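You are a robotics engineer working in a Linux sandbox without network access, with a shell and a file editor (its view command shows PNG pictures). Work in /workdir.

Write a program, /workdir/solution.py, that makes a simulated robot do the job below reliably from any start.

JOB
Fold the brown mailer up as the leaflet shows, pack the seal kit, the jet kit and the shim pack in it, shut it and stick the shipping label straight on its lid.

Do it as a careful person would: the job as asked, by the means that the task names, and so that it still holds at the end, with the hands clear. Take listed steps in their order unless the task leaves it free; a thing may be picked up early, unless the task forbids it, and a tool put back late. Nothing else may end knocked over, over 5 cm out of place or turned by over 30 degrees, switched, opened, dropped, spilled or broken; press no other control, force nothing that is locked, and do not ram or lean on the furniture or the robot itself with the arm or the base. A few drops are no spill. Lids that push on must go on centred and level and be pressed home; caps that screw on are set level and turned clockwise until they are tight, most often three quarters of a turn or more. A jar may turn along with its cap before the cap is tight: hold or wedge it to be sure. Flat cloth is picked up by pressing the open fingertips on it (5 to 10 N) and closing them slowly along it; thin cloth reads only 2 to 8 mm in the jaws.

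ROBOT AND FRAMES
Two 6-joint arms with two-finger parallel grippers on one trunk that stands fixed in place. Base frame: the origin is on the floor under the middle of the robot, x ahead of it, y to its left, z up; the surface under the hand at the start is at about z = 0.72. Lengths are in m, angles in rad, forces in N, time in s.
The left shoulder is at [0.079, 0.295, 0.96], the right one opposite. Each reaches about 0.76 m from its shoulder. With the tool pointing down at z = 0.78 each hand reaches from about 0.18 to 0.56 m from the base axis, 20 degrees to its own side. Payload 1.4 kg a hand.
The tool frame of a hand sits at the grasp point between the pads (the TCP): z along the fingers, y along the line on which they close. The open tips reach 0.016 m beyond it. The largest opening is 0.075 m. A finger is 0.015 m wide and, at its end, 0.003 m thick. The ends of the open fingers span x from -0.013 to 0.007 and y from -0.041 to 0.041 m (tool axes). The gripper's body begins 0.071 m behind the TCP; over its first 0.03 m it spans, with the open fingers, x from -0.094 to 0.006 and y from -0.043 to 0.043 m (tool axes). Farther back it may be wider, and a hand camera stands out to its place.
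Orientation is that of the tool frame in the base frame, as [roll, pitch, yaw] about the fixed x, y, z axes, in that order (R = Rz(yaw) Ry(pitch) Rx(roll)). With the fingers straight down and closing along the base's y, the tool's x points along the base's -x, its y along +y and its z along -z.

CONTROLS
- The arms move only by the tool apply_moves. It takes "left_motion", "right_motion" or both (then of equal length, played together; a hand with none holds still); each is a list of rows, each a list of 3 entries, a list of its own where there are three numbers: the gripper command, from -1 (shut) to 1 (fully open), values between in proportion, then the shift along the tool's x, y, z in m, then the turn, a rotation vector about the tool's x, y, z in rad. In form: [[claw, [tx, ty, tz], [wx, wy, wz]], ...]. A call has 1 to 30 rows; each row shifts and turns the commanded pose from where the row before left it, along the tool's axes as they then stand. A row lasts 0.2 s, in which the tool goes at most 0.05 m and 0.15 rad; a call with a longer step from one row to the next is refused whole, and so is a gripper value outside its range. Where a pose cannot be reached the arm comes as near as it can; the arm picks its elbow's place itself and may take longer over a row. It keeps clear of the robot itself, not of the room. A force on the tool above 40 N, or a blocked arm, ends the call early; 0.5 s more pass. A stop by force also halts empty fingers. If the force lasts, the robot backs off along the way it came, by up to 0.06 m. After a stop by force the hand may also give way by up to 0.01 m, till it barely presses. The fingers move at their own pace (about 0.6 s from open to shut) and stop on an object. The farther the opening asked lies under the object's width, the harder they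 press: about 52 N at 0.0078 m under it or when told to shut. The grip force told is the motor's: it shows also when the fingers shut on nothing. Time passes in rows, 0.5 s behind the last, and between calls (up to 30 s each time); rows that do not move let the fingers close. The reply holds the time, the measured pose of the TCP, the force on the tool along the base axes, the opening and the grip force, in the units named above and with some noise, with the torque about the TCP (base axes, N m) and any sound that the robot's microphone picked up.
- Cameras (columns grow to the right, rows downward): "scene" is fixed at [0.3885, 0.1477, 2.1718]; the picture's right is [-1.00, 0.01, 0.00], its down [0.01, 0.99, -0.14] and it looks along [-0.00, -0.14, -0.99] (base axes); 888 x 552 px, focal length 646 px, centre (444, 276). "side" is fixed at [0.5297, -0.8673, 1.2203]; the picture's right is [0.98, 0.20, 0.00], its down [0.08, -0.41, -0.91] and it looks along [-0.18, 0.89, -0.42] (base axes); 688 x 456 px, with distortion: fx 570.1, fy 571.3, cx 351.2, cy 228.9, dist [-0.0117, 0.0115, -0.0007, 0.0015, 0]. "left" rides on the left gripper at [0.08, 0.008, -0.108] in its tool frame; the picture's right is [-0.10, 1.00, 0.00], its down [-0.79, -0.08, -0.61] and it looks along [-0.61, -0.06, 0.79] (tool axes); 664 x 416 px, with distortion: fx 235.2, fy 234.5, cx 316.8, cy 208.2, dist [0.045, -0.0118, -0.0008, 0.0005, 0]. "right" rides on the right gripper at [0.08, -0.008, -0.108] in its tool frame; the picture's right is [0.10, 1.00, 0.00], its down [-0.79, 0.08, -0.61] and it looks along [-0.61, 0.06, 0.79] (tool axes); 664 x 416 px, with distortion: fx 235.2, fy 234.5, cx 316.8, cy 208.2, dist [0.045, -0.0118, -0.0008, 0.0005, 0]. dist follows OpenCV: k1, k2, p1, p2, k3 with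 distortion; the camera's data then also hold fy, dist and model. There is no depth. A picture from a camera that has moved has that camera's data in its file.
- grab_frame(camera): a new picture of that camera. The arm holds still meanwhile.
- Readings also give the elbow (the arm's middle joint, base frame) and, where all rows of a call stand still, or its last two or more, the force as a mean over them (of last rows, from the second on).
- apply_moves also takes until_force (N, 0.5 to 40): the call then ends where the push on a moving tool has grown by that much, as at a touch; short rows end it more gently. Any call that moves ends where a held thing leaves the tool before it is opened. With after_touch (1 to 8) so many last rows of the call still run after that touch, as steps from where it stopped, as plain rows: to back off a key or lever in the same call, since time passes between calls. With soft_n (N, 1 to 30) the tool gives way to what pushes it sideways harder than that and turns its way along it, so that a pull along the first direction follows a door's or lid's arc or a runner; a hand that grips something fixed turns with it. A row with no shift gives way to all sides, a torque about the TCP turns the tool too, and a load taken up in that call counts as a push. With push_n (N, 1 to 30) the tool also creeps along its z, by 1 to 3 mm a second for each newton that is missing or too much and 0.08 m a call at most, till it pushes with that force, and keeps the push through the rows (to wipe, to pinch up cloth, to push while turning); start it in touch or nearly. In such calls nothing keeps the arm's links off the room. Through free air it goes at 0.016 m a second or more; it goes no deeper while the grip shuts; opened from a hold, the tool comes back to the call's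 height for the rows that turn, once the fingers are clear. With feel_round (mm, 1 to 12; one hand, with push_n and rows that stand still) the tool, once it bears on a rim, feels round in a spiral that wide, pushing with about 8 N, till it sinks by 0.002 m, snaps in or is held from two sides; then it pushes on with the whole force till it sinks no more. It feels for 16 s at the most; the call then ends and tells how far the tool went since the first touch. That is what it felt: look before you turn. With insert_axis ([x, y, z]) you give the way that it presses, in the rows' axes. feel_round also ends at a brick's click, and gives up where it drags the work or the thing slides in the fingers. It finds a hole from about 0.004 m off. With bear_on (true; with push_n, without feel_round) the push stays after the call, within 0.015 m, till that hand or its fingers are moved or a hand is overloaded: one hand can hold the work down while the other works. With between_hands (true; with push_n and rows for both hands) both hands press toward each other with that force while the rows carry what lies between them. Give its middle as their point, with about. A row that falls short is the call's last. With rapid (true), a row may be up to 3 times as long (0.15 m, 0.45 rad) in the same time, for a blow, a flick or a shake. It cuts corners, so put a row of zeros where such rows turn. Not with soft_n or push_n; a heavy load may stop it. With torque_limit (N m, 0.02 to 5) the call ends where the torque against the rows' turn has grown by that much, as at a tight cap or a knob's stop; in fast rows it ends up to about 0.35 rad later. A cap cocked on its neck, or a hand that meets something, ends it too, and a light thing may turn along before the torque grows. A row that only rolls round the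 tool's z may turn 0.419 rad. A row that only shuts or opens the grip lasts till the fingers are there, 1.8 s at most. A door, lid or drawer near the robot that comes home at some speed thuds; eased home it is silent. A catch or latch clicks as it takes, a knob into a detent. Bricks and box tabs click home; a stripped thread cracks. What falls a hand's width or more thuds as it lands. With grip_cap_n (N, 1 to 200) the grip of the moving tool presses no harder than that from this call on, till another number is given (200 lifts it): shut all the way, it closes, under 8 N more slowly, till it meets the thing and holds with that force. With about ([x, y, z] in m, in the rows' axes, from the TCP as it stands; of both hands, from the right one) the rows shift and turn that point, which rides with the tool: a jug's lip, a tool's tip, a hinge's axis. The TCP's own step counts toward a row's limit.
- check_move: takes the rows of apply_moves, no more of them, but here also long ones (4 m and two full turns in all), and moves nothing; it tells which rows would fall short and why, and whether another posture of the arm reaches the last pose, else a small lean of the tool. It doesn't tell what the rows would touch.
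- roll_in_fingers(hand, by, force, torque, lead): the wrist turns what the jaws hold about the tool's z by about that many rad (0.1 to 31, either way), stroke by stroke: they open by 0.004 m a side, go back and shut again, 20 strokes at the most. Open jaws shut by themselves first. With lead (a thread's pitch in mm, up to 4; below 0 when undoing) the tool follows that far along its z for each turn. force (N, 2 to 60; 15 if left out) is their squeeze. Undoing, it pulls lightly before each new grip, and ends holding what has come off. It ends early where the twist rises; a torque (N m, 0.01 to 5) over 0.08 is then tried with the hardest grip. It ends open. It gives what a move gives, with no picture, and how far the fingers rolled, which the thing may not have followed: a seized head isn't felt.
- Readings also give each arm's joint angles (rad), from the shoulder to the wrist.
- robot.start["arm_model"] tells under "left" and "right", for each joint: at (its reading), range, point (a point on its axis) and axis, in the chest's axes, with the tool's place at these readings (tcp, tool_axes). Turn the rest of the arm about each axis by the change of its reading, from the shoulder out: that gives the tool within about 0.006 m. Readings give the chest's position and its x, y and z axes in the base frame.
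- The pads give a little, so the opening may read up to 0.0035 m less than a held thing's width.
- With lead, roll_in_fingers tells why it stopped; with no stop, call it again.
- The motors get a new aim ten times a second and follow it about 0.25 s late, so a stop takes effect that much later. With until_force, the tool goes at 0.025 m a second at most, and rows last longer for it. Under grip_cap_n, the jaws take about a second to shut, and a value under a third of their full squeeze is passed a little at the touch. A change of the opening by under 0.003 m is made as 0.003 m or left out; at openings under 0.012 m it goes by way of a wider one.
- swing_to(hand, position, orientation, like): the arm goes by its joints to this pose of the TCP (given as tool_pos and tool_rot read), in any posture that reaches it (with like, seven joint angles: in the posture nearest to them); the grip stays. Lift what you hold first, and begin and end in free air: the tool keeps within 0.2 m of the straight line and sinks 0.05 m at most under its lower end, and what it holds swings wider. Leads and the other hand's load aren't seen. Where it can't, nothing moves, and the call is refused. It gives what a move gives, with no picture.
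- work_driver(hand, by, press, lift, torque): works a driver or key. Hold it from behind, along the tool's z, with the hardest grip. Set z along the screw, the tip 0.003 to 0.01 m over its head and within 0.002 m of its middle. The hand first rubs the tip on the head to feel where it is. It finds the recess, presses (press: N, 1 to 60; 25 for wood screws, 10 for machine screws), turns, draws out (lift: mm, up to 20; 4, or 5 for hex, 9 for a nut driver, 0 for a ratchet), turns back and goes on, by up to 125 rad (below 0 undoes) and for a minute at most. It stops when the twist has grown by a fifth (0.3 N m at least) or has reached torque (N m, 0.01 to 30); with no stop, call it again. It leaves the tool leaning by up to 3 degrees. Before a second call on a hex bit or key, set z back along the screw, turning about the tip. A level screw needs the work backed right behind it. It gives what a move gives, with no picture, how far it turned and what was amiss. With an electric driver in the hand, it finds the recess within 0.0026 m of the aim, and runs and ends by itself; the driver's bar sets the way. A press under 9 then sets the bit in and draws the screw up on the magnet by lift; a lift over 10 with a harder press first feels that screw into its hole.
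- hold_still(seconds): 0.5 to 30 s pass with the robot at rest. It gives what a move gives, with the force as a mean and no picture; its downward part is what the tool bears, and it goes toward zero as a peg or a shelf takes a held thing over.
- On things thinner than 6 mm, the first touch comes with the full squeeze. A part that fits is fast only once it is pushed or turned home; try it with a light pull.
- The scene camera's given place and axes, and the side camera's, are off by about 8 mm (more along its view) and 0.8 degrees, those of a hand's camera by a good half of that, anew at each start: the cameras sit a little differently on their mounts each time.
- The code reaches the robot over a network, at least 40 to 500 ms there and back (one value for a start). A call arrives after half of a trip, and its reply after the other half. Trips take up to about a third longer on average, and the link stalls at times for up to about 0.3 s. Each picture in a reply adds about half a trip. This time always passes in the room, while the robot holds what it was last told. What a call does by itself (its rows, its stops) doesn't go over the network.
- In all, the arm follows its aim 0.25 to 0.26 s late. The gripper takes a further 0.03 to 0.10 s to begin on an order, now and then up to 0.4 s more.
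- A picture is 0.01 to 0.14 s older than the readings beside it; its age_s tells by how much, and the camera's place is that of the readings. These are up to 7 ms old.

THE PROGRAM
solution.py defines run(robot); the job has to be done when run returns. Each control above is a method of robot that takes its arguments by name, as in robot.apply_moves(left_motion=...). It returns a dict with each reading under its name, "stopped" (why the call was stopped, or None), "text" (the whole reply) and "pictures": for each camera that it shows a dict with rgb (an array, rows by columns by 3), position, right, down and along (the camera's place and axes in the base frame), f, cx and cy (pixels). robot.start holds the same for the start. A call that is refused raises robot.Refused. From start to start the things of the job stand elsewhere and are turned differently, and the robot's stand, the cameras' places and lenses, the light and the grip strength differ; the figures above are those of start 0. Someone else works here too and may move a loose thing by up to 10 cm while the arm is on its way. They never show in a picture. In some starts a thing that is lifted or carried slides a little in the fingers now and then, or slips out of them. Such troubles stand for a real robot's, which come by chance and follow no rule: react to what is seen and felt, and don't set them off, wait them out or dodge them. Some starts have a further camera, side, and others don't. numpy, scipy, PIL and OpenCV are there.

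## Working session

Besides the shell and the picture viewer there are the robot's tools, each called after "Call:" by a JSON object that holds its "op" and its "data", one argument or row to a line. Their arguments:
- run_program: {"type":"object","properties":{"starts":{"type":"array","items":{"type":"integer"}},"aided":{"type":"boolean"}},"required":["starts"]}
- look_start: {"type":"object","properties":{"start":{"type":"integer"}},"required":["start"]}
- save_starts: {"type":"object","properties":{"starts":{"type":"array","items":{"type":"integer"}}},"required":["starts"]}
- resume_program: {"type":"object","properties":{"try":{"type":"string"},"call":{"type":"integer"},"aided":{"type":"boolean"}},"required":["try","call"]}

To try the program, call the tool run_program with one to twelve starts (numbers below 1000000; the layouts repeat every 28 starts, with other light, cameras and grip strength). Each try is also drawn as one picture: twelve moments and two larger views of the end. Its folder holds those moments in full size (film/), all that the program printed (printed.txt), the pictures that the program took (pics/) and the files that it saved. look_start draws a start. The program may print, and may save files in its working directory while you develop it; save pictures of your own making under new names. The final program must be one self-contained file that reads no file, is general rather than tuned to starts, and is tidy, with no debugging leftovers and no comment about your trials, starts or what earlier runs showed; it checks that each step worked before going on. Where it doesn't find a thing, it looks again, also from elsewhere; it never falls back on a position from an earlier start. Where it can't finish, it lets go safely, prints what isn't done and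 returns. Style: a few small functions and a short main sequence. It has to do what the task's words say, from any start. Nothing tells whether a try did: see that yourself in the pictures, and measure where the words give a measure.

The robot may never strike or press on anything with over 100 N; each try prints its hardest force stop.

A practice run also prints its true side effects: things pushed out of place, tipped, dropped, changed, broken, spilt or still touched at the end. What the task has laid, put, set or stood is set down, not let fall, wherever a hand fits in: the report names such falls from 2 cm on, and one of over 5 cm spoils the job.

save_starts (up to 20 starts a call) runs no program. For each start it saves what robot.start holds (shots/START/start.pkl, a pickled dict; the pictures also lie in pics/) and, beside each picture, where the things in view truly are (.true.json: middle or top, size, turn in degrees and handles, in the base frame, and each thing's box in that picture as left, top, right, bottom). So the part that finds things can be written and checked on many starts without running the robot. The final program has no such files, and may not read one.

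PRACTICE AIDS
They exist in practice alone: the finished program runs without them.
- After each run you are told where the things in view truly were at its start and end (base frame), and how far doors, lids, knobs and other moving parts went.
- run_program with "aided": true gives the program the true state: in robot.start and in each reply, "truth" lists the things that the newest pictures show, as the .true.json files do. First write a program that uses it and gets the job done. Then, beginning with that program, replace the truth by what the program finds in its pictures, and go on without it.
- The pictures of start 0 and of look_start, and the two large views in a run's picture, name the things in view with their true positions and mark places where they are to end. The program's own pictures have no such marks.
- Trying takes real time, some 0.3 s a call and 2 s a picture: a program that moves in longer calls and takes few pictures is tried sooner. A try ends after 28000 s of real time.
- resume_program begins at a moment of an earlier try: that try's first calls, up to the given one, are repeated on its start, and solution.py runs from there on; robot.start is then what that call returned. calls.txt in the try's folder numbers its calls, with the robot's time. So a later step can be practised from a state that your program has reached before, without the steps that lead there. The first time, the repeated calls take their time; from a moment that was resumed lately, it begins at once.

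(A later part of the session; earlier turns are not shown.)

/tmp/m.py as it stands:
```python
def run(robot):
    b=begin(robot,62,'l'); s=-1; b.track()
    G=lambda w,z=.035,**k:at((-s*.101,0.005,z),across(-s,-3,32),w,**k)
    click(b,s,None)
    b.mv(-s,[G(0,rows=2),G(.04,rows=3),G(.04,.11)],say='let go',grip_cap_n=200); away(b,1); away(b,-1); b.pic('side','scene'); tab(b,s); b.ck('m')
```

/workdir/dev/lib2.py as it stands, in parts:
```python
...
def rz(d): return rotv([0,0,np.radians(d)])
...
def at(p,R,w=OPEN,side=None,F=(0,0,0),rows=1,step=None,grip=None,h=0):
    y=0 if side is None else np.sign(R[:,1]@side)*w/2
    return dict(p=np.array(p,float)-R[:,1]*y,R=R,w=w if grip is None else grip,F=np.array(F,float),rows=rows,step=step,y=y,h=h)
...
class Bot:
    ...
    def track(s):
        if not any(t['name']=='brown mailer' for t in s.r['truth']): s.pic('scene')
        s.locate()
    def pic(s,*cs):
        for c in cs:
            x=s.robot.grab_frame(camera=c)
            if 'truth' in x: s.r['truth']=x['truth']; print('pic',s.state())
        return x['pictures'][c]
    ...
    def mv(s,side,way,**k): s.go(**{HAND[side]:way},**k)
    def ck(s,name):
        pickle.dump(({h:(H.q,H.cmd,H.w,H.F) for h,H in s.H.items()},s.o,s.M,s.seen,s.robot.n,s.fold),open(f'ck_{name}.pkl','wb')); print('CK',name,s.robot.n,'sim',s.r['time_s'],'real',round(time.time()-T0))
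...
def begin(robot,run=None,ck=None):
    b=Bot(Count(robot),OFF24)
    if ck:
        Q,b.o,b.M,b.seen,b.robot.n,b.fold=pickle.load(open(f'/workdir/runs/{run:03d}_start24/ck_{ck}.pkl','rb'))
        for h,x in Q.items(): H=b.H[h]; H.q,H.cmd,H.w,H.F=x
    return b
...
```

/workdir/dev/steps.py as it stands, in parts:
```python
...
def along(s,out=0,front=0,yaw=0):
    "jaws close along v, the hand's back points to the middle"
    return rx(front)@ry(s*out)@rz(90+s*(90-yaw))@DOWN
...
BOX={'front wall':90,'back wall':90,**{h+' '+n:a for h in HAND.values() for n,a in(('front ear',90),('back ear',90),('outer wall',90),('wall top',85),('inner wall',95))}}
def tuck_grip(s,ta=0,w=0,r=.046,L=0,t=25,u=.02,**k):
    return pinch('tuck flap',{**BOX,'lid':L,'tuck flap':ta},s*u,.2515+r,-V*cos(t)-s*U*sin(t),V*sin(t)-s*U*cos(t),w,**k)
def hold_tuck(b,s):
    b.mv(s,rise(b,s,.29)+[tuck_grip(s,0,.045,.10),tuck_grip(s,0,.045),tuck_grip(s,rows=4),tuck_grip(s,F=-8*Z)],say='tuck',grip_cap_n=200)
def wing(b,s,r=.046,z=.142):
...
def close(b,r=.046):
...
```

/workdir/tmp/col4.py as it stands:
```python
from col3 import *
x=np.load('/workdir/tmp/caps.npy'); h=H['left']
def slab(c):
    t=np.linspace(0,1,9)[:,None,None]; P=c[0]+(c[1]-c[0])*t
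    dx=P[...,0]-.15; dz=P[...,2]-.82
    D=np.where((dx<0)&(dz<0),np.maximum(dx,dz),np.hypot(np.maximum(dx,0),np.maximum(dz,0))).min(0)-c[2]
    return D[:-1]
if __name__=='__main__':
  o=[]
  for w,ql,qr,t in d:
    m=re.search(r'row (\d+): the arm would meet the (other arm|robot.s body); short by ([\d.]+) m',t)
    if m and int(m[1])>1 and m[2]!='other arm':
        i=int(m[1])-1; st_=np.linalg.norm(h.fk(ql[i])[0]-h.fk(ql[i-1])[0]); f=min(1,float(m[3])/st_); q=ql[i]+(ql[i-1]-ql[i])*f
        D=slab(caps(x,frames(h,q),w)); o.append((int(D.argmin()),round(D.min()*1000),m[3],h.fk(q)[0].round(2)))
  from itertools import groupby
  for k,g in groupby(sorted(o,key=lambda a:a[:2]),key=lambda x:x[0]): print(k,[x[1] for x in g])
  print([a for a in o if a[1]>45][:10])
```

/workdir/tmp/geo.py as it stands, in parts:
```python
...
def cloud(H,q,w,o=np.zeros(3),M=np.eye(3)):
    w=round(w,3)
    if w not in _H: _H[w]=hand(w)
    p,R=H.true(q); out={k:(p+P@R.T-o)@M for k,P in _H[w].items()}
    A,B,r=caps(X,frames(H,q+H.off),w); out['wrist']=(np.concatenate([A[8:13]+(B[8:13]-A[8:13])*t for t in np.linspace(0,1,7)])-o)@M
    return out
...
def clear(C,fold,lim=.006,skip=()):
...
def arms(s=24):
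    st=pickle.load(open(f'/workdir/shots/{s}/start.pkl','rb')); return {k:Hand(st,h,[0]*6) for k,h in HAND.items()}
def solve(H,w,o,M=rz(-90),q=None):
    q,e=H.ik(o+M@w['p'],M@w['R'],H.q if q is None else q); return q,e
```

```bash
cd /workdir && cat dev/steps.py && cat dev/main.py
```

```text
def across(s,out=0,front=0,yaw=0):
    "jaws close along u, the hand's back points to +v"
    return ry(s*out)@rx(front)@rz(90+s*yaw)@DOWN
def along(s,out=0,front=0,yaw=0):
    "jaws close along v, the hand's back points to the middle"
    return rx(front)@ry(s*out)@rz(90+s*(90-yaw))@DOWN
def hold(b,s,u=.088,v=.07,w=OPEN,lean=27,N=20,z=.10):
    R=along(s,lean); H=b.H[HAND[s]]
    b.mv(s,[b.here(s,rows=1),b.here(s,(0,0,.02))]*bool(H.F.any())+[at((s*u,v,z),R,w),at((s*u,v,.018),R,w),at((s*u,v,.003),R,w,step=.01),at((s*u,v,.003),R,w,F=(0,0,-N))],say='hold')
def lift(b,s,hinge,out,r,Rf,top=38,press=19,cap=12,z0=.10,say='',push=.012):
    hinge=np.array(hinge,float); out=np.array(out,float); w=min(OPEN,r+.012); back=r-w-push
    P=lambda d,z,l,**k:at(hinge+out*d+Z*z,Rf(l),w,out,**k)
    Q=lambda l,**k:at(hinge+out*back+Z*.0027,Rf(l),w,-out,**k)
    C=lambda **k:dict(Q(2,**k),y=Q(2)['y']*.3)
    b.mv(s,[P(r+.008,z0,7),P(r+.008,.012,7),P(r+.008,-.001,7,F=-3*Z,step=.008),P(r-push,-.001,7,F=-3*Z-2*out,step=.007),P(r-push,-.001,7,F=-3*Z-2*out)],say=say+' push')
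    b.mv(s,[C(F=-press*Z-2*out,rows=3),C(F=-press*Z-2*out,grip=w-.005,rows=3)],say='shut',grip_cap_n=cap)
    b.mv(s,[Q(-4,F=-press*Z,grip=w-.008),Q(-10,F=-press*Z,grip=0),Q(-top,F=-press*Z,grip=0),Q(-top,F=-press*Z,grip=0,rows=2)],say='turn',grip_cap_n=cap)
    held='watch' in b.r or b.r[HAND[s]+'_grip_width']>r-.02 or .62<b.done<1
    b.mv(s,[Q(-top,F=-8*Z,grip=OPEN,rows=2),Q(-top,grip=OPEN),b.here(s,(0,0,.015),w=OPEN),dict(P(r+.006,.06,5),w=OPEN)],say='off',grip_cap_n=200)
    b.track()
    return held
def flatten(b,s,hinge,out,r,Rf,N,lean=10,hold=2):
    hinge=np.array(hinge,float); out=np.array(out,float); q=r-.022
    P=lambda d,z,l,w=OPEN,**k:at(hinge+out*d+Z*z,Rf(l),w,out,**k)
    T=lambda a:N*(Z*cos(a)-out*sin(a))
    A=lambda a,l,w=.038,k=1,**o:P(q*cos(a)+.00135*sin(a),.00135+q*sin(a)-.00135*cos(a),l,w,F=k*T(a),**o)
    b.mv(s,[P(r+.008,.03,25),P(r+.006,.005,30),P(r-.016,.006,30,step=.012,F=.5*T(60)),P(r*cos(40)-.013,r*sin(40)-.018,30,step=.012,F=.8*T(50)),A(60,25,.05,step=.012),A(85,15,step=.015,rows=2)],say='shovel')
    b.mv(s,[A(a,lean) for a in(100,115,130)],say='flat')
    b.mv(s,[A(a,lean) for a in(145,160)]+[A(178,lean,k=1.8,rows=2),A(178,lean,k=1.8,rows=hold)],say='flat')
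    b.mv(s,[A(165,lean,k=.5,rows=2),A(140,lean,k=.3),P(-q*.6,.10,lean,.038)],say='off')
def inner(b,s):
    r=lift(b,s,(s*.181,-.015,0),s*U,.0695,lambda l:across(s,l,max(0,-l)*.3),36,say="inner"); b.fold[HAND[s]+" inner wall"]=14; return r
def ear_lift(b,s):
    return lift(b,s,(s*.1,.09,0),s*U,.058,lambda l:across(s,l,max(0,-l)*.4),40,19,10,say='ear')
def ear_flat(b,s):
    flatten(b,s,(s*.1,.09,0),s*U,.058,lambda l:across(s,l,max(0,l-5)*.8),3.2); b.fold[HAND[s]+' back ear']=93
def front_lift(b,s,u=.04):
    for r in(.071,.069): lift(b,s,(u,-.0615,0),-V,r,lambda l:along(s,max(0,-l)*.45,l),38,z0=.06,say='front')
    b.fold['front wall']=24
def front_fold(b,s,u=.03,r=.049,t=15):
    def G(a,w=0,da=0,dv=0,r=r,**k):
        g=pinch('front wall',{'front wall':a},s*u,-.0615-r,V*cos(t)-s*U*sin(t),-s*U*cos(t)-V*sin(t),0,**k)
        return at(g['p']+dv*V,rx(da)@g['R'],w,-V*sin(a)-Z*cos(a),**k)
    A=lambda v,z,w=.05,**k:at((s*u,v,z),G(58)['R'],w,-V,**k)
    b.mv(s,[A(-.15,.06),A(-.136,.013,step=.02),A(-.118,.011,step=.008)],say='under')
    b.mv(s,[dict(G(a,0,a-58),rows=2) for a in(30,45,58)]+[G(58,rows=2,F=-4*Z)],say='pinch',fold={'front wall':58})
    dv=.335-b.o[0]
    b.mv(s,[G(a,F=-5*Z) for a in(66,78,90)],say='turn',fold={'front wall':90})
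    b.mv(s,[G(90,dv=dv,F=-2*Z-2*V,step=.02),G(90,dv=dv,F=-2*Z-2*V,rows=2)],say='pull')
    b.o=b.o+b.M@((b.tip(HAND[s])-G(90)['p'])*[1,1,0] if 'watch' not in b.r else dv*V)
    b.mv(s,[G(a,F=-6*Z) for a in(90,100,110,120,131,131)],say='turn',fold={'front wall':131})
    def K(a,l,N,w=.032,**k): return at(on('front wall',{'front wall':a},s*u,-.0615-r,-.00135),rx(41-l)@G(131)['R'],w,-V,F=-N*Z+V*min(N,10)*.4*sin(a),**k)
    b.mv(s,[K(133,41,8,.02,rows=2),K(138,28,12),K(141,10,14),K(146,8,24,rows=2),K(150,8,32,rows=2),K(152,8,32,rows=10)],say='press',fold={'front wall':150})
    for a in(160,168):
        b.mv(s,[K(a,8,30,rows=15)],say='press',fold={'front wall':a})
    b.mv(s,[K(165,8,12,rows=2),K(150,8,4),K(130,8,2),K(110,5,1),K(92,0,0),K(88,0,0,.04),at((s*u,-.0615,.13),K(88,0,0)['R'],.04)],say='off',fold={'front wall':92})
def ear_grip(s,a,f,w=0,N=0,P=0,**k):
    d=V*cos(a+45)+Z*sin(a+45)
    return at(np.array([s*.099,.0615,.00135])+.054*d,across(s,0,f),w,F=-N*Z-s*P*U,**k)
def take_ear(b,s,a,f,du=0):
    g=ear_grip(s,a,f,.06); g['p']=g['p']+s*du*U
    b.mv(s,[dict(ear_grip(s,a,f+8,.06),p=g['p']+.05*Z-.01*V),g,ear_grip(s,a,f,0,rows=4)],say='pinch',grip_cap_n=200)
    if 'watch' not in b.r and b.r[HAND[s]+'_grip_width']<.001: raise RuntimeError('missed')
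def turn_wall(b,s,a0,a1,f):
    b.mv(s,[ear_grip(s,a,f+a-a0+4*min(1,(a-a0)/10),N=4) for a in np.linspace(a0,a1,6)],say='raise',fold={'back wall':a1})
def leave_ear(b,s):
    b.mv(s,[b.here(s,w=.03,rows=3),b.here(s,(s*.01,-.03,.05),w=.03)],say='leave')
def away(b,s,z=.13): b.mv(s,rise(b,s,z)+[at((s*.2,.02,z),across(s,15,15),.06)],say='away')
def pinch(name,fold,u,v,toward,back,w=0,z=0,**k):
    R,t=panel(name,fold); zz=np.array(toward,float); x=-np.array(back,float)
    return at(t+R@[u,v,z],R@np.c_[x,np.cross(zz,x),zz],w,**k)
def rise(b,s,z=.14,w=None):
    H=b.H[HAND[s]]; h=b.here(s); k={} if w is None else dict(w=w)
    return [b.here(s,rows=2)]*bool(H.F.any())+[b.here(s,(0,0,max(z-h['p'][2],.01)),**k)]
def press(b,s,u,v,R,w,N=18,z=.12):
    b.mv(s,rise(b,s,z)+[at((u,v,z),R,w),at((u,v,.018),R,w),at((u,v,.003),R,w,step=.01),at((u,v,.003),R,w,F=(0,0,-N))],say='hold')
def drag(b,x,y,yaw=-90,N=5,u=.15,v=-.01):
    M=b.M.T@rz(yaw); o=b.M.T@(np.array([x,y,TABLE])-b.o); ways={}
    for s,h in HAND.items():
        p=np.array([s*u,v,.003]); q=o+M@p; R=across(s,10,10); F=-N*Z+2.5*(q-p)/(np.linalg.norm(q-p)+.002)
        ways[h]=[[at(p+.1*Z,R,0),at(p+.015*Z,R,0),at(p,R,0,step=.01),at(p,R,0,F=-N*Z)],[at(q,M@R,0,F=F,rows=10),at(q,M@R,0,F=F,rows=2),at(q,M@R,0,rows=2),at(q+.11*Z,M@R,0)]]
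    for i in(0,1): b.go(**{h:w[i] for h,w in ways.items()},say='drag')
    if 'watch' in b.r: [t for t in b.r['truth'] if t['name']=='brown mailer'][0].update(centre=[x,y,.721],yaw=yaw)
    b.track()
def front_ear(b,s,fw=87,top=165,r=.038):
    n=HAND[s]+' front ear'; G=lambda a,w=0,d=.018,r=r,**k:pinch(n,{'front wall':fw,n:a},s*(.1+r),-.13+d,V,s*U,w,**k)
    b.fold[n]=-41
    b.mv(s,rise(b,s)+[G(20,OPEN,-.06,.008,z=-.028),G(20,OPEN,r=.008,z=-.028)],say='ear')
    b.mv(s,[G(20,.06,z=-.004),G(24,rows=4)],say='pinch',fold={n:24})
    b.mv(s,[G(a,F=-1.5*Z) for a in np.linspace(24,top,11)]+[G(top,rows=8)],say='twist',fold={n:top})
    b.mv(s,[G(a) for a in np.linspace(top,95,5)]+[G(95,.03,rows=3),G(95,.03,-.05)],say='off',fold={n:92})
def side_point(s,al,ph,r,v=0):
    be=np.interp(ph,[0,55,140,180],[0,14,95,90]); th=al+ph
    x=.0708*cos(al)+.0067*cos(al+be)+r*cos(th)+.00135*sin(th); z=.00135+.0708*sin(al)+.0067*sin(al+be)+r*sin(th)-.00135*cos(th)
    return np.array([s*(.1035+x),v,z])
def roll(b,s,H):
    R=lambda l,f:across(s,l,f); I=-s*U; me,other=HAND[s],HAND[-s]
    X=lambda x,z,**k:at((s*(.1035+x),-.015,z),R(42,25),0,**k)
    def C(al,ph,l,w,r=.038,n=3,t=0,**k):
        th=al+ph; k_=np.clip((al-15)/60,0,1)
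        return at(side_point(s,al,ph,r,-.015+.023*k_)+s*U*.003*np.clip((180-th)/60,0,1),R(l,25+14*k_),w,I,step=.014,F=n*(Z*cos(th)+I*sin(th))+t*(Z*sin(th)-I*cos(th)),**k)
    b.go(**{me:[X(.16,.1),X(.162,.014),X(.16,.006,rows=2),X(.135,.006,step=.012),X(.118,.018,step=.01,F=1.5*Z+2*I),X(.10,.03,step=.012,F=2*Z+2*I)],other:[H(85,0)]*3+[H(85,2)]},say='under')
    b.fold[me+' inner wall']=14
    for a,f,g in[(85,3,[(15,45,38,0),(25,42,34,0),(35,42,30,0),(50,42,25,0,.034),(65,40,20,0,.03),(78,42,15,.03,.026)]),(86,4,[(88,55,10,.05,.026,4),(90,75,8,.06,.028,5,1)]),(88,4,[(90,95,6,.065,.034,5,1),(90,115,4,.065,.042,5,1)]),(89,0,[(90,130,2,.06,.046,4),(90,145,0,.05,.05,4)]),(89,0,[(90,160,-2,.035,.052,3),(90,172,-4,.02,.052,1)])]:
        al,ph=g[-1][:2]; be=np.interp(ph,[0,55,140,180],[0,14,95,90])
        b.go(**{me:[C(*x) for x in g],other:[H(a,f)]},say=str(g[-1][:2]),fold={me+' outer wall':al,me+' wall top':be,me+' inner wall':ph-be})
def click(b,s,H):
    A=lambda w,N=0,z=.015,v=.014,**k:at((s*.102,v,z),across(s,-4,40),w,F=-N*Z,h=.08,**k)
    b.mv(s,[A(.02,0,.02,rows=2),A(0,0,.02,rows=6)],say='clamp',grip_cap_n=25); tab(b,s)
    b.mv(s,[A(.014,0,.02,rows=3),A(.014,0,rows=2),A(.014,10,rows=3)],say='seat'); tab(b,s)
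    for N in(12,16,20,24):
        for w in(0,.014):
            b.mv(s,[A(.014-w,N),A(w,N,rows=6)],say=f'press{N}',grip_cap_n=28); tab(b,s)
            done='click' in b.r['text']
            if done: break
        if done: break
    b.mv(s,[A(w,0,rows=3),A(.03,0,rows=3),A(.03,0,.1,v=-.02)],say='off',grip_cap_n=200); tab(b,s)
def need(b,n,lo,hi=999):
    if 'watch' in b.r: return
    if not any(t['name']=='brown mailer '+n for t in b.r['truth']): b.pic('scene','side')
    a=[t['now'] for t in b.r['truth'] if t['name']=='brown mailer '+n]
    if a and not lo<=a[0]<=hi: raise RuntimeError(f'{n} {a}')
def tab(b,s,t=''):
    if 'watch' in b.r: return
    try:
        a,c,d=[b.ang(HAND[s]+' '+n) for n in('outer wall','wall top','inner wall')]
        u=103.5+70.8*cos(a)+6.7*cos(a+c)+72.5*cos(a+c+d); z=1.35+70.8*sin(a)+6.7*sin(a+c)+72.5*sin(a+c+d)
        print('   ',t,a,c,d,f'tab u={u:.1f} z={z:.1f}',walls(b))
    except IndexError: print('   ',t,'unseen')
def walls(b):
    T={t['name'][13:]:np.array(t['centre']) for t in b.r['truth'] if 'centre' in t}; o=[]
    for k in('front','back'):
        z=[T[n][2]-.72135 for n in T if n.endswith(k+' ear')]; a=[t['now'] for t in b.r['truth'] if t['name'][13:]==k+' wall']
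        o.append(a[0] if a else None)
    return o
BOX={'front wall':90,'back wall':90,**{h+' '+n:a for h in HAND.values() for n,a in(('front ear',90),('back ear',90),('outer wall',90),('wall top',85),('inner wall',95))}}
def tuck_grip(s,ta=0,w=0,r=.046,L=0,t=25,u=.02,**k):
    return pinch('tuck flap',{**BOX,'lid':L,'tuck flap':ta},s*u,.2515+r,-V*cos(t)-s*U*sin(t),V*sin(t)-s*U*cos(t),w,**k)
def hold_tuck(b,s):
    b.mv(s,rise(b,s,.29)+[tuck_grip(s,0,.045,.10),tuck_grip(s,0,.045),tuck_grip(s,rows=4),tuck_grip(s,F=-8*Z)],say='tuck',grip_cap_n=200)
def wing(b,s,r=.046,z=.142):
    R=along(s,68); n=HAND[s]+' lid wing'
    A=lambda u,v,w=.052,z=z,**k:at((s*u,v,z),R,w,-V,**k)
    C=lambda a:A(.0915+r*cos(a)+.003*sin(a),.0615-r*sin(a)+.005*cos(a),F=-3*(V*cos(a)+s*U*sin(a)),step=.012)
    b.mv(s,[A(.2,.0,z=.17),A(.19,.078),A(.14,.078)],say='behind')
    b.mv(s,[C(a) for a in(0,20,40,60,75,90)],say='sweep',fold={n:90})
    b.mv(s,[A(.055,.0155,F=-3*s*U,step=.012),A(.055,.0155,F=-3*s*U)],say='in',fold={n:128})
    b.mv(s,[A(.055,.049,.014,F=-1*s*U,rows=4),A(.055,.049,.014,rows=6)],say='squeeze',fold={n:164})
    b.mv(s,[A(.055,.0155,rows=3),A(.10,.0155),A(.17,.0155)],say='off',fold={n:90})
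def close(b,r=.046):
    def K(L,ta,l,w=.03,k=1,**o):
        N=.23/r*k; T=(.24-N*(.119*cos(ta)+r))/(.119*sin(ta)); a=L+ta
        return at(on('tuck flap',{**BOX,'lid':L,'tuck flap':ta},.0,.2515+r,-.00135),along(1,20,l),w,V,F=N*(-V*cos(a)-Z*sin(a))+T*(Z*cos(a)-V*sin(a)),**o)
    P=lambda L,N=0,h=0,**o:at(on('lid',{**BOX,'lid':L},-.025,.1326+.034,-.00135)+h*Z,along(-1,45,-8),0,F=-N*(Z+.3*V*cos(L)),**o)
    b.mv(1,[tuck_grip(1,a,F=-4*Z) for a in np.linspace(0,75,6)],say='turn',fold={'tuck flap':75})
    b.mv(1,[K(2,80,72,.016,rows=2),K(5,92,58),K(15,95,48)],say='open',fold={'tuck flap':95,'lid':15})
    b.go(right=[K(30,92,45,k=.8,step=.012),K(45,88,45,k=.65,step=.012),K(45,88,45,k=.65)],left=[dict(P(45,h=.1),p=P(45)['p']+[-.12,.02,.08],rows=3)],say='down',fold={'tuck flap':88,'lid':45})
    b.mv(-1,[P(45,h=.04),P(45,h=.008,step=.015),P(48,4,step=.006)],say='land')
    b.go(right=[K(47,100,45,step=.008),K(49,114,45,step=.008),K(49,114,45)],left=[P(48,4),P(49,6)],say='tuck in',fold={'tuck flap':114,'lid':49})
    b.go(right=[K(58,113,45,rows=3),K(68,110,45,rows=3)],left=[P(58,8,rows=3),P(68,9,rows=3)],say='enter',fold={'tuck flap':110,'lid':68})
    b.go(right=[b.here(1,(0,-.015,.01),rows=2),b.here(1,(.02,-.03,.08),rows=3)],left=[P(75,12,rows=2),P(90,16,rows=3),P(90,16,rows=3)],say='shut',fold={'tuck flap':90,'lid':90})
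    b.mv(-1,[P(90,0,rows=2),P(90,0,.08)],say='off')
def run(robot):
    b=begin(robot,64,'m'); b.track(); b.fold=dict(BOX)
    if 'watch' in b.r: b.o=np.array([.404,0,.72]); b.M=rz(-87)
    for s in(1,-1):
        hold_tuck(b,-s); wing(b,s)
        if s==1: b.mv(-s,[tuck_grip(-s,rows=2),tuck_grip(-s,0,.045,rows=2),tuck_grip(-s,0,.045,.11),at((-.2,0,.26),along(-1,40),.05)],say='let go'); b.mv(s,[at((.2,.03,.28),along(1,30),.045)])
    b.pic('scene'); b.ck('n')
    close(b); b.pic('scene','side'); b.ck('o')
```

```bash
cd /workdir && ls runs/064_start24 runs/064_start24/film runs/064_start24/pics | head -60; cat dev/mock.py; cat tmp/geo.py; cat tmp/util.py
```

```text
runs/064_start24:
calls.txt
ck_m.pkl
film
film.png
pics
printed.txt
solution.py

runs/064_start24/film:
00_302s.png
01_302s.png
02_318s.png
03_318s.png
04_318s.png
05_336s.png
06_336s.png
07_336s.png
08_336s.png
09_336s.png
10_337s.png
11_337s.png

runs/064_start24/pics:
167_side.json
167_side.png
168_scene.json
168_scene.png
"""dry run of solution.py: kinematics and clearances only"""
import sys, runpy, numpy as np, io, contextlib, traceback
sys.path.insert(0,'/workdir/tmp')
from util import start, truth
from col3 import caps, frames, segd
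from col4 import slab
X=np.load('/workdir/tmp/caps.npy')
s=int(sys.argv[1]); g=runpy.run_path('/workdir/solution.py'); warn=[]
import geo
def watch(b,plans,say,f0,f1):
    card(b,plans,say,f0,f1)
    n=len(next(iter(plans.values()))); worst=(999,); ws=(999,)
    for i in range(n):
        c={h:caps(X,frames(H,plans[h][i][1] if h in plans else H.cmd),H.w) for h,H in b.H.items()}
        D=segd(c['left'],c['right']); worst=min(worst,(round(D.min()*1000),i,*map(int,np.unravel_index(D.argmin(),D.shape))))  if D.min()<.009*1+.012 else worst
        for h in plans:
            D=slab(c[h]); ws=min(ws,(round(D.min()*1000),i,int(D.argmin()))) if D.min()<.035 else ws
    if len(worst)>1 or (len(worst)==1 and False): warn.append(f'{say} arm-arm {worst} of {n}')
    if len(ws)>1: warn.append(f'{say} slab {ws} of {n}')
def card(b,plans,say,f0,f1):
    for h,p in plans.items():
        o={}
        for i in sorted(set(range(len(p)-1,-1,-2))):
            f={k:f0.get(k,0)+(f1[k]-f0.get(k,0))*(i+1)/len(p) for k in f1}
            C=geo.cloud(b.H[h],p[i][0],max(p[i][2],.003),b.o,b.M); C.pop('tip')
            for t in OBST:
                for k,P in C.items():
                    Q=np.abs((b.o+P@b.M.T-t['centre'])@geo.rz(t['yaw']))-np.array(t['size'])/2; d=round(1000*(np.linalg.norm(np.maximum(Q,0),axis=1).min()-.033*(k=='wrist')))
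                    if d<12: n=k+':'+t['name'][:7]; o[n]=min(o.get(n,(99,)),(d,i))
            for k,d in geo.clear(C,f,.005).items(): o[k]=min(o.get(k,(99,)),(d,i))
        if o: warn.append(f'{say} {h[0]}/{len(p)} '+' '.join(f'{k}={d}@{i}' for k,(d,i) in o.items()))
OBST=[t for n,t in truth(s).items() if n in('label feeder','shipping label','parts order board')]
class Mock:
    class Refused(Exception): pass
    def __init__(m):
        m.start=start(s); m.start['truth']=list(truth(s).values()); m.t=0; m.n=0; m.start['watch']=watch
        m.start['truth']=[t for t in m.start['truth'] if 'now' not in t]+[{'name':'brown mailer '+n,'now':45.} for n in ['front wall','back wall','lid','lid tuck']+[a+' '+b for a in('left','right') for b in('back ear','front ear','outer wall','wall top','inner wall','lid wing')]]
    def rep(m):
        r=dict(m.start); r['stopped']=None; r['text']=''; return r
    def apply_moves(m,**k):
        n=len(k.get('left_motion') or k.get('right_motion')); m.t+=.2*n+.8; m.n+=1
        for h in('left','right'):
            for row in k.get(h+'_motion') or []:
                assert np.linalg.norm(row[1])<=.05 and np.linalg.norm(row[2])<=.15,row
        return m.rep()
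    def check_move(m,**k): return m.rep()
    def grab_frame(m,camera): m.t+=1; return m.rep()
    def hold_still(m,seconds): m.t+=seconds; return m.rep()
m=Mock(); buf=io.StringIO()
try:
    with contextlib.redirect_stdout(buf): g['run'](m)
except Exception as e:
    print([l[:20] for l in buf.getvalue().split('\n')[-3:]]); print([f'{f.name}:{f.lineno}' for f in traceback.extract_tb(e.__traceback__)][1:],repr(e))
print('\n'.join(warn)); print('mock time',round(m.t),'calls',m.n)
import sys; sys.path[:0]=['/workdir/tmp','/workdir/dev']
import numpy as np, cv2
from lib2 import *
exec(open('/workdir/dev/card.py').read())
from col3 import caps, frames, segd
from col4 import slab
X=np.load('/workdir/tmp/caps.npy')
def box(x,y,h,d=.008):
    g=[np.linspace(a,b,max(2,int((b-a)/d)+1)) for a,b in(x,y,h)]; P=np.stack(np.meshgrid(*g),-1).reshape(-1,3)
    return P[np.any([(P[:,i]==g[i][0])|(P[:,i]==g[i][-1]) for i in range(3)],0)]*[1,1,-1]
RIG={'body':box((-.094,.006),(-.043,.043),(.087,.11)),'motor':box((-.075,-.015),(-.03,.03),(.11,.16)),'cam':np.r_[box((.068,.098),(-.022,.022),(.122,.152)),box((-.01,.07),(-.01,.01),(.135,.15))]}
def hand(w):
    o={'tip':[],'fing':[]}
    for h in np.arange(0,.086,.003):
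        t=np.interp(h,[0,.025,.07],[.003,.007,.023]); x0=np.interp(h,[0,.055,.072,.085],[-.008,-.062,-.105,-.105])
        for x in np.linspace(x0,.004,int((.004-x0)/.005)+2):
            for y in(w/2,min(w/2+t,.046)): o['tip' if h<.026 else 'fing']+=[(x,y,-h),(x,-y,-h)]
    return {**{k:np.array(v) for k,v in o.items()},**RIG}
_H={}
def cloud(H,q,w,o=np.zeros(3),M=np.eye(3)):
    w=round(w,3)
    if w not in _H: _H[w]=hand(w)
    p,R=H.true(q); out={k:(p+P@R.T-o)@M for k,P in _H[w].items()}
    A,B,r=caps(X,frames(H,q+H.off),w); out['wrist']=(np.concatenate([A[8:13]+(B[8:13]-A[8:13])*t for t in np.linspace(0,1,7)])-o)@M
    return out
def pdist(P,name,fold):
    R,t=panel(name,fold); Q=(P-t)@R; O=np.array(PANELS[name][3]); E=np.roll(O,-1,0)-O
    D=Q[:,None,:2]-O[None]; s=np.clip((D*E).sum(-1)/(E*E).sum(-1),0,1); d=np.linalg.norm(D-s[...,None]*E,axis=-1).min(1)
    c=E[:,0]*D[...,1]-E[:,1]*D[...,0]; ins=(c>=0).all(1)|(c<=0).all(1)
    return np.hypot(np.where(ins,0,d),Q[:,2])-.00135
ab=lambda n:''.join(w[0] for w in n.split()) if ' ' in n else n
def clear(C,fold,lim=.006,skip=()):
    o={}
    for k,P in C.items():
        m=.033 if k=='wrist' else 0
        for n in PANELS:
            if n in skip: continue
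            d=pdist(P,n,fold).min()-m
            if d<lim: o[k+':'+ab(n)]=round(d*1000)
        if P[:,2].min()-m<lim and k!='tip': o[k+':table']=round((P[:,2].min()-m)*1000)
    return o
def armarm(Hs,qs,ws):
    c=[caps(X,frames(H,q),w) for H,q,w in zip(Hs,qs,ws)]; D=segd(*c); return D.min(),np.unravel_index(D.argmin(),D.shape)
def slabd(H,q,w): return slab(caps(X,frames(H,q),w)).min()
def view(Cs,fold,az,el,size=420,sc=900,c=(0,0,.09)):
    R=rx(el-90)@rz(az); im=np.full((size,size,3),255,np.uint8); f=lambda P:(((np.asarray(P)-c)@R.T)[...,:2]*[sc,-sc]+size/2).astype(np.int32)
    for n,(_,_,_,O) in PANELS.items(): cv2.polylines(im,[f([on(n,fold,*p) for p in O])],True,(20,90,160),1,cv2.LINE_AA)
    for C,col in zip(Cs,[(0,0,200),(200,0,0)]):
        for k,P in C.items():
            for a in f(P[::(1 if k=='wrist' else 2)]): cv2.circle(im,tuple(map(int,a)),int(.033*sc) if k=='wrist' else 0,tuple(min(255,x+(170 if k=='wrist' else 0)) for x in col),1)
    return im
def arms(s=24):
    st=pickle.load(open(f'/workdir/shots/{s}/start.pkl','rb')); return {k:Hand(st,h,[0]*6) for k,h in HAND.items()}
def solve(H,w,o,M=rz(-90),q=None):
    q,e=H.ik(o+M@w['p'],M@w['R'],H.q if q is None else q); return q,e
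import cv2, numpy as np, json, glob, pickle
def truth(s):
    T={}
    for f in glob.glob(f'/workdir/shots/{s}/pics/*.true.json'):
        for t in json.load(open(f))['things']: T[t['name']]=t
    return T
def start(s): return pickle.load(open(f'/workdir/shots/{s}/start.pkl','rb'))
def project(p,P):
    P=np.asarray(P,float); d=P-np.asarray(p['position'])
    z=d@np.asarray(p['along']); x=d@np.asarray(p['right'])/z; y=d@np.asarray(p['down'])/z
    if 'dist' in p:
        k1,k2,p1,p2,k3=p['dist']; r=x*x+y*y; g=1+k1*r+k2*r*r+k3*r**3
        x,y=x*g+2*p1*x*y+p2*(r+2*x*x), y*g+p1*(r+2*y*y)+2*p2*x*y
    return np.stack([p['cx']+p['f']*x,p['cy']+p.get('fy',p['f'])*y],-1)
def ortho(p,o,ex,ey,us,vs):
    U,V=np.meshgrid(us,vs)
    P=np.asarray(o)+U[...,None]*np.asarray(ex)+V[...,None]*np.asarray(ey)
    m=project(p,P).astype(np.float32)
    return cv2.remap(p['rgb'],m[...,0],m[...,1],cv2.INTER_CUBIC)
```

View /workdir/runs/064_start24/film/11_337s.png

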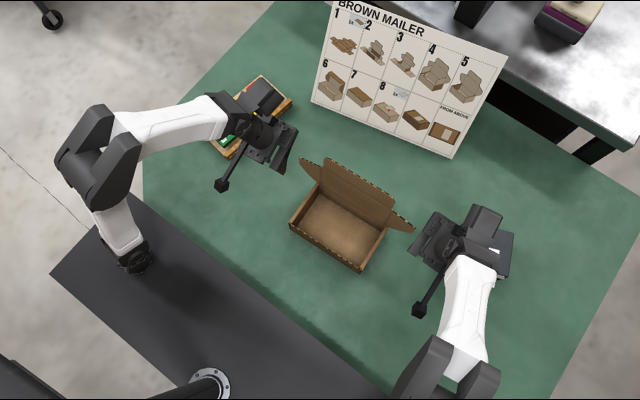

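View /workdir/start0/pics/000_scene.png

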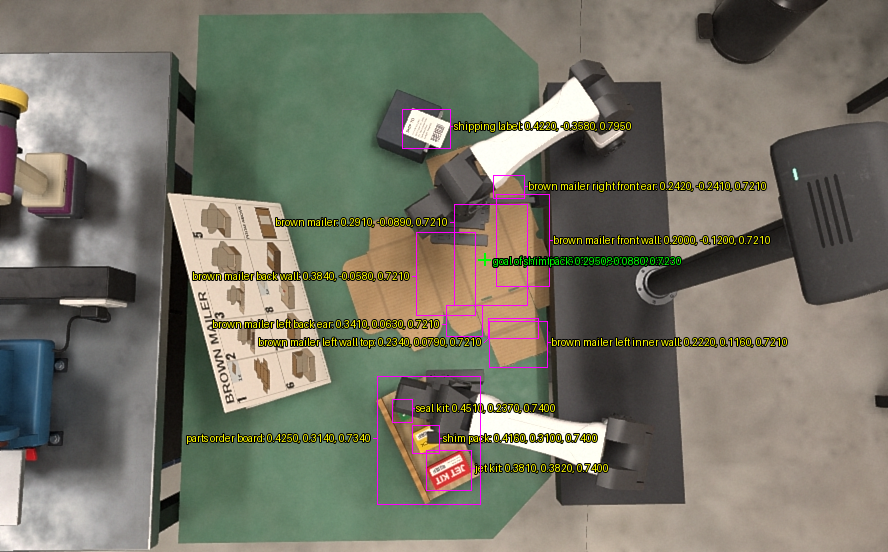

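```bash
cd /workdir && python3 - <<'E'
import sys; sys.path[:0]=['tmp','dev']
from geo import *
exec(open('dev/steps.py').read())
A=arms()
print(A[1].rng, A[1].at)
for x in(.36,.38,.404,.42):
  o=np.array([x,0,.72])
  for t in(25,35,45,55,65):
    out=[]
    for ta,r in((0,.09),(0,.046),(40,.046),(75,.046)):
        w=tuck_grip(1,ta,r=r,t=t,u=.03)
        q,e=solve(A[1],w,o)
        out.append(f'{e*1000:.0f} q5={q[3]:.2f} q6={q[4]:.2f} q7={q[5]:.2f}')
    print(x,t,out)
E
```

```text
[[-2.5831  3.0194]
 [-1.5359  2.0595]
 [ 0.0349  3.0543]
 [-1.5359  1.5359]
 [ 0.0349  3.1067]
 [-2.0595  2.0595]] [-0.3889  0.4559  1.465   1.2203  1.5846 -0.388 ]
0.36 25 ['0 q5=1.41 q6=1.21 q7=-0.95', '0 q5=1.20 q6=1.21 q7=-0.95', '0 q5=0.19 q6=1.71 q7=-0.96', '0 q5=-1.06 q6=2.13 q7=-1.30']
0.36 35 ['0 q5=1.21 q6=1.05 q7=-0.97', '0 q5=1.02 q6=1.05 q7=-0.97', '0 q5=0.05 q6=1.50 q7=-1.03', '0 q5=-1.19 q6=1.87 q7=-1.35']
0.36 45 ['0 q5=1.02 q6=0.88 q7=-0.98', '0 q5=0.85 q6=0.88 q7=-0.98', '0 q5=-0.10 q6=1.27 q7=-1.07', '0 q5=-1.30 q6=1.58 q7=-1.38']
0.36 55 ['0 q5=0.83 q6=0.71 q7=-0.96', '0 q5=0.66 q6=0.71 q7=-0.96', '0 q5=-0.25 q6=1.04 q7=-1.09', '0 q5=-1.38 q6=1.28 q7=-1.40']
0.36 65 ['0 q5=0.58 q6=0.54 q7=-0.89', '0 q5=0.42 q6=0.54 q7=-0.89', '0 q5=-0.43 q6=0.80 q7=-1.09', '0 q5=-1.45 q6=0.97 q7=-1.41']
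0.38 25 ['3 q5=1.51 q6=1.20 q7=-0.98', '0 q5=1.27 q6=1.20 q7=-0.98', '0 q5=0.19 q6=1.68 q7=-1.00', '0 q5=-1.05 q6=2.08 q7=-1.32']
0.38 35 ['0 q5=1.28 q6=1.04 q7=-1.00', '0 q5=1.08 q6=1.04 q7=-1.00', '0 q5=0.05 q6=1.47 q7=-1.05', '0 q5=-1.17 q6=1.81 q7=-1.36']
0.38 45 ['0 q5=1.08 q6=0.87 q7=-1.00', '0 q5=0.90 q6=0.87 q7=-1.00', '0 q5=-0.09 q6=1.24 q7=-1.09', '0 q5=-1.27 q6=1.53 q7=-1.39']
0.38 55 ['0 q5=0.88 q6=0.70 q7=-0.98', '0 q5=0.71 q6=0.70 q7=-0.98', '0 q5=-0.24 q6=1.01 q7=-1.11', '0 q5=-1.35 q6=1.23 q7=-1.41']
0.38 65 ['0 q5=0.63 q6=0.53 q7=-0.92', '0 q5=0.47 q6=0.53 q7=-0.92', '0 q5=-0.41 q6=0.77 q7=-1.11', '0 q5=-1.40 q6=0.93 q7=-1.41']
0.404 25 ['28 q5=1.51 q6=1.20 q7=-1.00', '0 q5=1.37 q6=1.20 q7=-1.01', '0 q5=0.20 q6=1.65 q7=-1.03', '0 q5=-1.04 q6=2.01 q7=-1.34']
0.404 35 ['0 q5=1.39 q6=1.03 q7=-1.03', '0 q5=1.16 q6=1.03 q7=-1.03', '0 q5=0.06 q6=1.43 q7=-1.08', '0 q5=-1.15 q6=1.75 q7=-1.38']
0.404 45 ['0 q5=1.16 q6=0.86 q7=-1.03', '0 q5=0.97 q6=0.86 q7=-1.03', '0 q5=-0.08 q6=1.21 q7=-1.12', '0 q5=-1.24 q6=1.47 q7=-1.40']
0.404 55 ['0 q5=0.95 q6=0.69 q7=-1.01', '0 q5=0.78 q6=0.69 q7=-1.01', '0 q5=-0.22 q6=0.97 q7=-1.14', '0 q5=-1.30 q6=1.17 q7=-1.42']
0.404 65 ['0 q5=0.70 q6=0.52 q7=-0.95', '0 q5=0.54 q6=0.52 q7=-0.95', '0 q5=-0.38 q6=0.74 q7=-1.13', '0 q5=-1.35 q6=0.89 q7=-1.42']
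0.42 25 ['86 q5=1.43 q6=1.19 q7=-1.02', '0 q5=1.50 q6=1.19 q7=-1.02', '0 q5=0.20 q6=1.63 q7=-1.05', '0 q5=-1.03 q6=1.97 q7=-1.36']
0.42 35 ['6 q5=1.51 q6=1.03 q7=-1.04', '0 q5=1.23 q6=1.03 q7=-1.04', '0 q5=0.06 q6=1.41 q7=-1.10', '0 q5=-1.13 q6=1.71 q7=-1.39']
0.42 45 ['0 q5=1.23 q6=0.86 q7=-1.05', '0 q5=1.03 q6=0.86 q7=-1.05', '0 q5=-0.07 q6=1.19 q7=-1.13', '0 q5=-1.21 q6=1.43 q7=-1.41']
0.42 55 ['0 q5=1.00 q6=0.69 q7=-1.03', '0 q5=0.83 q6=0.69 q7=-1.03', '0 q5=-0.20 q6=0.96 q7=-1.15', '0 q5=-1.27 q6=1.14 q7=-1.42']
0.42 65 ['0 q5=0.75 q6=0.52 q7=-0.97', '0 q5=0.59 q6=0.52 q7=-0.96', '0 q5=-0.36 q6=0.73 q7=-1.14', '0 q5=-1.31 q6=0.87 q7=-1.43']
```

```bash
cd /workdir && sed -i 's/def tuck_grip(s,ta=0,w=0,r=.046,L=0,t=25,u=.02,\*\*k):/def tuck_grip(s,ta=0,w=0,r=.046,L=0,t=40,u=.03,**k):/; s/rise(b,s,.29)+\[tuck_grip(s,0,.045,.10)/rise(b,s,.16)+[at((s*.16,0,.26),tuck_grip(s)["R"],.045),tuck_grip(s,0,.045,.085,u=.06)/' dev/steps.py && dev/mk <<'E'
def run(robot):
    b=begin(robot,64,'m'); b.track(); b.fold=dict(BOX)
    if 'watch' in b.r: b.o=np.array([.404,0,.72]); b.M=rz(-87)
    for s in(1,-1):
        hold_tuck(b,-s); wing(b,s)
        if s==1: b.mv(-s,[tuck_grip(-s,rows=2),tuck_grip(-s,0,.045,rows=2),tuck_grip(-s,0,.045,.085,u=.07),at((-.2,0,.24),along(-1,50),.05)],say='let go')
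    b.pic('scene'); b.ck('n')
    close(b); b.pic('scene','side'); b.ck('o')
E
```

```text
['tuck l -517,-167,236', '']
['run:337', 'wing:315', 'mv:135', 'go:87', 'plan:58'] RuntimeError('right cannot reach [ 0.4404 -0.1984  0.89  ] 0.015595615828544658 [-0.1263  0.6786  1.5168  1.3231  0.3791 -2.0295]')
tuck l/26 fing:tf=0@21
mock time 6 calls 1
```

```bash
cd /workdir && python3 - <<'E'
import sys; sys.path[:0]=['tmp','dev']
from geo import *
exec(open('dev/steps.py').read())
A=arms()
for x in(.37,.404):
  o=np.array([x,0,.72])
  for l in(45,55,60,68,80):
   for flip in(0,180):
    out=[]
    for u,v in((.19,.078),(.14,.078),(.09,.0155),(.055,.049)):
        w=at((u,v,.142),along(1,l)@rz(flip),.052,-V)
        q,e=solve(A[1],w,o)
        out.append(f'{e*1000:.0f} {q[3]:.2f} {q[4]:.2f} {q[5]:.2f} {clear(cloud(A[1],q,.052,o,rz(-90)),BOX,.005,skip=["right lid wing"])}')
    print(x,l,flip,out)
E
```

```text
0.37 45 0 ['0 0.98 0.79 -1.53 {}', '0 0.85 0.80 -1.36 {}', "0 0.58 0.83 -1.15 {'tip:lid': 5, 'fing:lid': 5, 'fing:tf': 5}", "0 0.60 0.85 -1.08 {'body:tf': 2}"]
0.37 45 180 ['0 0.97 0.79 1.40 {}', '0 0.81 0.79 1.57 {}', "0 0.51 0.80 1.77 {'tip:lid': 5}", '0 0.51 0.81 1.87 {}']
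0.37 55 0 ['0 1.01 0.61 -1.63 {}', '0 0.81 0.62 -1.42 {}', "0 0.46 0.65 -1.17 {'tip:lid': 5, 'fing:lid': 5}", "0 0.44 0.67 -1.07 {'body:tf': 3}"]
0.37 55 180 ['0 1.00 0.63 1.31 {}', '0 0.79 0.61 1.51 {}', "0 0.41 0.62 1.74 {'tip:lid': 5}", '0 0.36 0.63 1.88 {}']
0.37 60 0 ['0 1.04 0.53 -1.70 {}', '0 0.80 0.53 -1.45 {}', "0 0.39 0.56 -1.17 {'tip:lid': 5}", '0 0.35 0.59 -1.06 {}']
0.37 60 180 ['0 1.04 0.55 1.25 {}', '0 0.79 0.53 1.47 {}', "0 0.35 0.53 1.74 {'tip:lid': 5}", '0 0.28 0.55 1.90 {}']
0.37 68 0 ['0 1.15 0.40 -1.84 {}', '0 0.80 0.38 -1.52 {}', "0 0.27 0.42 -1.16 {'tip:lid': 5}", '0 0.17 0.45 -1.00 {}']
0.37 68 180 ['0 1.14 0.42 1.12 {}', '0 0.80 0.39 1.41 {}', "0 0.24 0.39 1.75 {'tip:lid': 5}", '0 0.10 0.41 1.96 {}']
0.37 80 0 ['58 1.51 0.23 -2.03 {}', '0 0.94 0.18 -1.73 {}', "0 -0.07 0.20 -1.01 {'tip:lid': 5}", '0 -0.33 0.26 -0.74 {}']
0.37 80 180 ['3 1.51 0.25 0.75 {}', '0 0.96 0.19 1.21 {}', "0 -0.11 0.19 1.93 {'tip:lid': 5}", '74 -0.44 0.23 2.03 {}']
0.404 45 0 ['0 1.08 0.79 -1.53 {}', '0 0.95 0.79 -1.38 {}', "0 0.66 0.82 -1.18 {'tip:lid': 5, 'fing:lid': 5, 'fing:tf': 5}", "0 0.70 0.84 -1.11 {'body:tf': 2}"]
0.404 45 180 ['0 1.06 0.79 1.41 {}', '0 0.91 0.79 1.57 {}', "0 0.60 0.79 1.75 {'tip:lid': 5}", '0 0.61 0.81 1.85 {}']
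0.404 55 0 ['0 1.10 0.61 -1.63 {}', '0 0.91 0.62 -1.43 {}', "0 0.55 0.64 -1.20 {'tip:lid': 5, 'fing:lid': 5}", "0 0.54 0.66 -1.10 {'body:tf': 3}"]
0.404 55 180 ['0 1.10 0.63 1.32 {}', '0 0.89 0.61 1.51 {}', "0 0.50 0.62 1.73 {'tip:lid': 5}", '0 0.47 0.63 1.86 {}']
0.404 60 0 ['0 1.13 0.53 -1.69 {}', '0 0.90 0.53 -1.46 {}', "0 0.49 0.55 -1.20 {'tip:lid': 5}", '0 0.46 0.58 -1.09 {}']
0.404 60 180 ['0 1.14 0.54 1.27 {}', '0 0.89 0.53 1.48 {}', "0 0.45 0.53 1.73 {'tip:lid': 5}", '0 0.39 0.54 1.87 {}']
0.404 68 0 ['0 1.24 0.39 -1.82 {}', '0 0.90 0.38 -1.53 {}', "0 0.37 0.41 -1.19 {'tip:lid': 5}", '0 0.28 0.44 -1.04 {}']
0.404 68 180 ['0 1.24 0.42 1.15 {}', '0 0.91 0.39 1.42 {}', "0 0.34 0.39 1.74 {'tip:lid': 5}", '0 0.23 0.41 1.93 {}']
0.404 80 0 ['24 1.51 0.22 -2.03 {}', '0 1.04 0.18 -1.72 {}', "0 0.05 0.20 -1.05 {'tip:lid': 5}", '0 -0.19 0.24 -0.78 {}']
0.404 80 180 ['44 1.51 0.24 0.79 {}', "158 1.51 0.19 0.89 {'fing:table': -101, 'body:table': -87, 'motor:table': -62, 'wrist:table': -114}", "0 0.03 0.18 1.90 {'tip:lid': 5}", '62 -0.28 0.22 2.03 {}']
```

```bash
cd /workdir && sed -i 's/R=along(s,68); n=HAND/R=along(s,57); n=HAND/; s/\[A(.2,.0,z=.17),A(.19,.078),A(.14,.078)\]/[A(.18,.0,z=.19),A(.18,.078,z=.175),A(.14,.078)]/' dev/steps.py && cp dev/main.py /tmp/m.py && dev/mk < /tmp/m.py
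```

```text
tuck l/26 fing:tf=0@21
in r/5 fing:lid=5@0 fing:rlw=5@0 fing:tf=5@2 body:tf=5@4
squeeze r/10 fing:lid=0@3 fing:tf=0@3 fing:rlw=-1@1 body:tf=5@3
off r/7 body:tf=4@0 fing:lid=5@2 fing:tf=5@2 fing:rlw=5@2
let go l/11 fing:tf=0@0
tuck r/16 fing:tf=0@11
in l/5 fing:lid=5@0 fing:llw=5@0 fing:tf=5@2 body:tf=5@4
squeeze l/10 fing:lid=0@3 fing:tf=0@3 fing:llw=-1@1 body:tf=5@3
off l/7 body:tf=4@0 fing:lid=5@2 fing:tf=5@2 fing:llw=5@2
turn r/16 fing:tf=-1@9
open r/7 fing:tf=-1@2
mock time 61 calls 21
```

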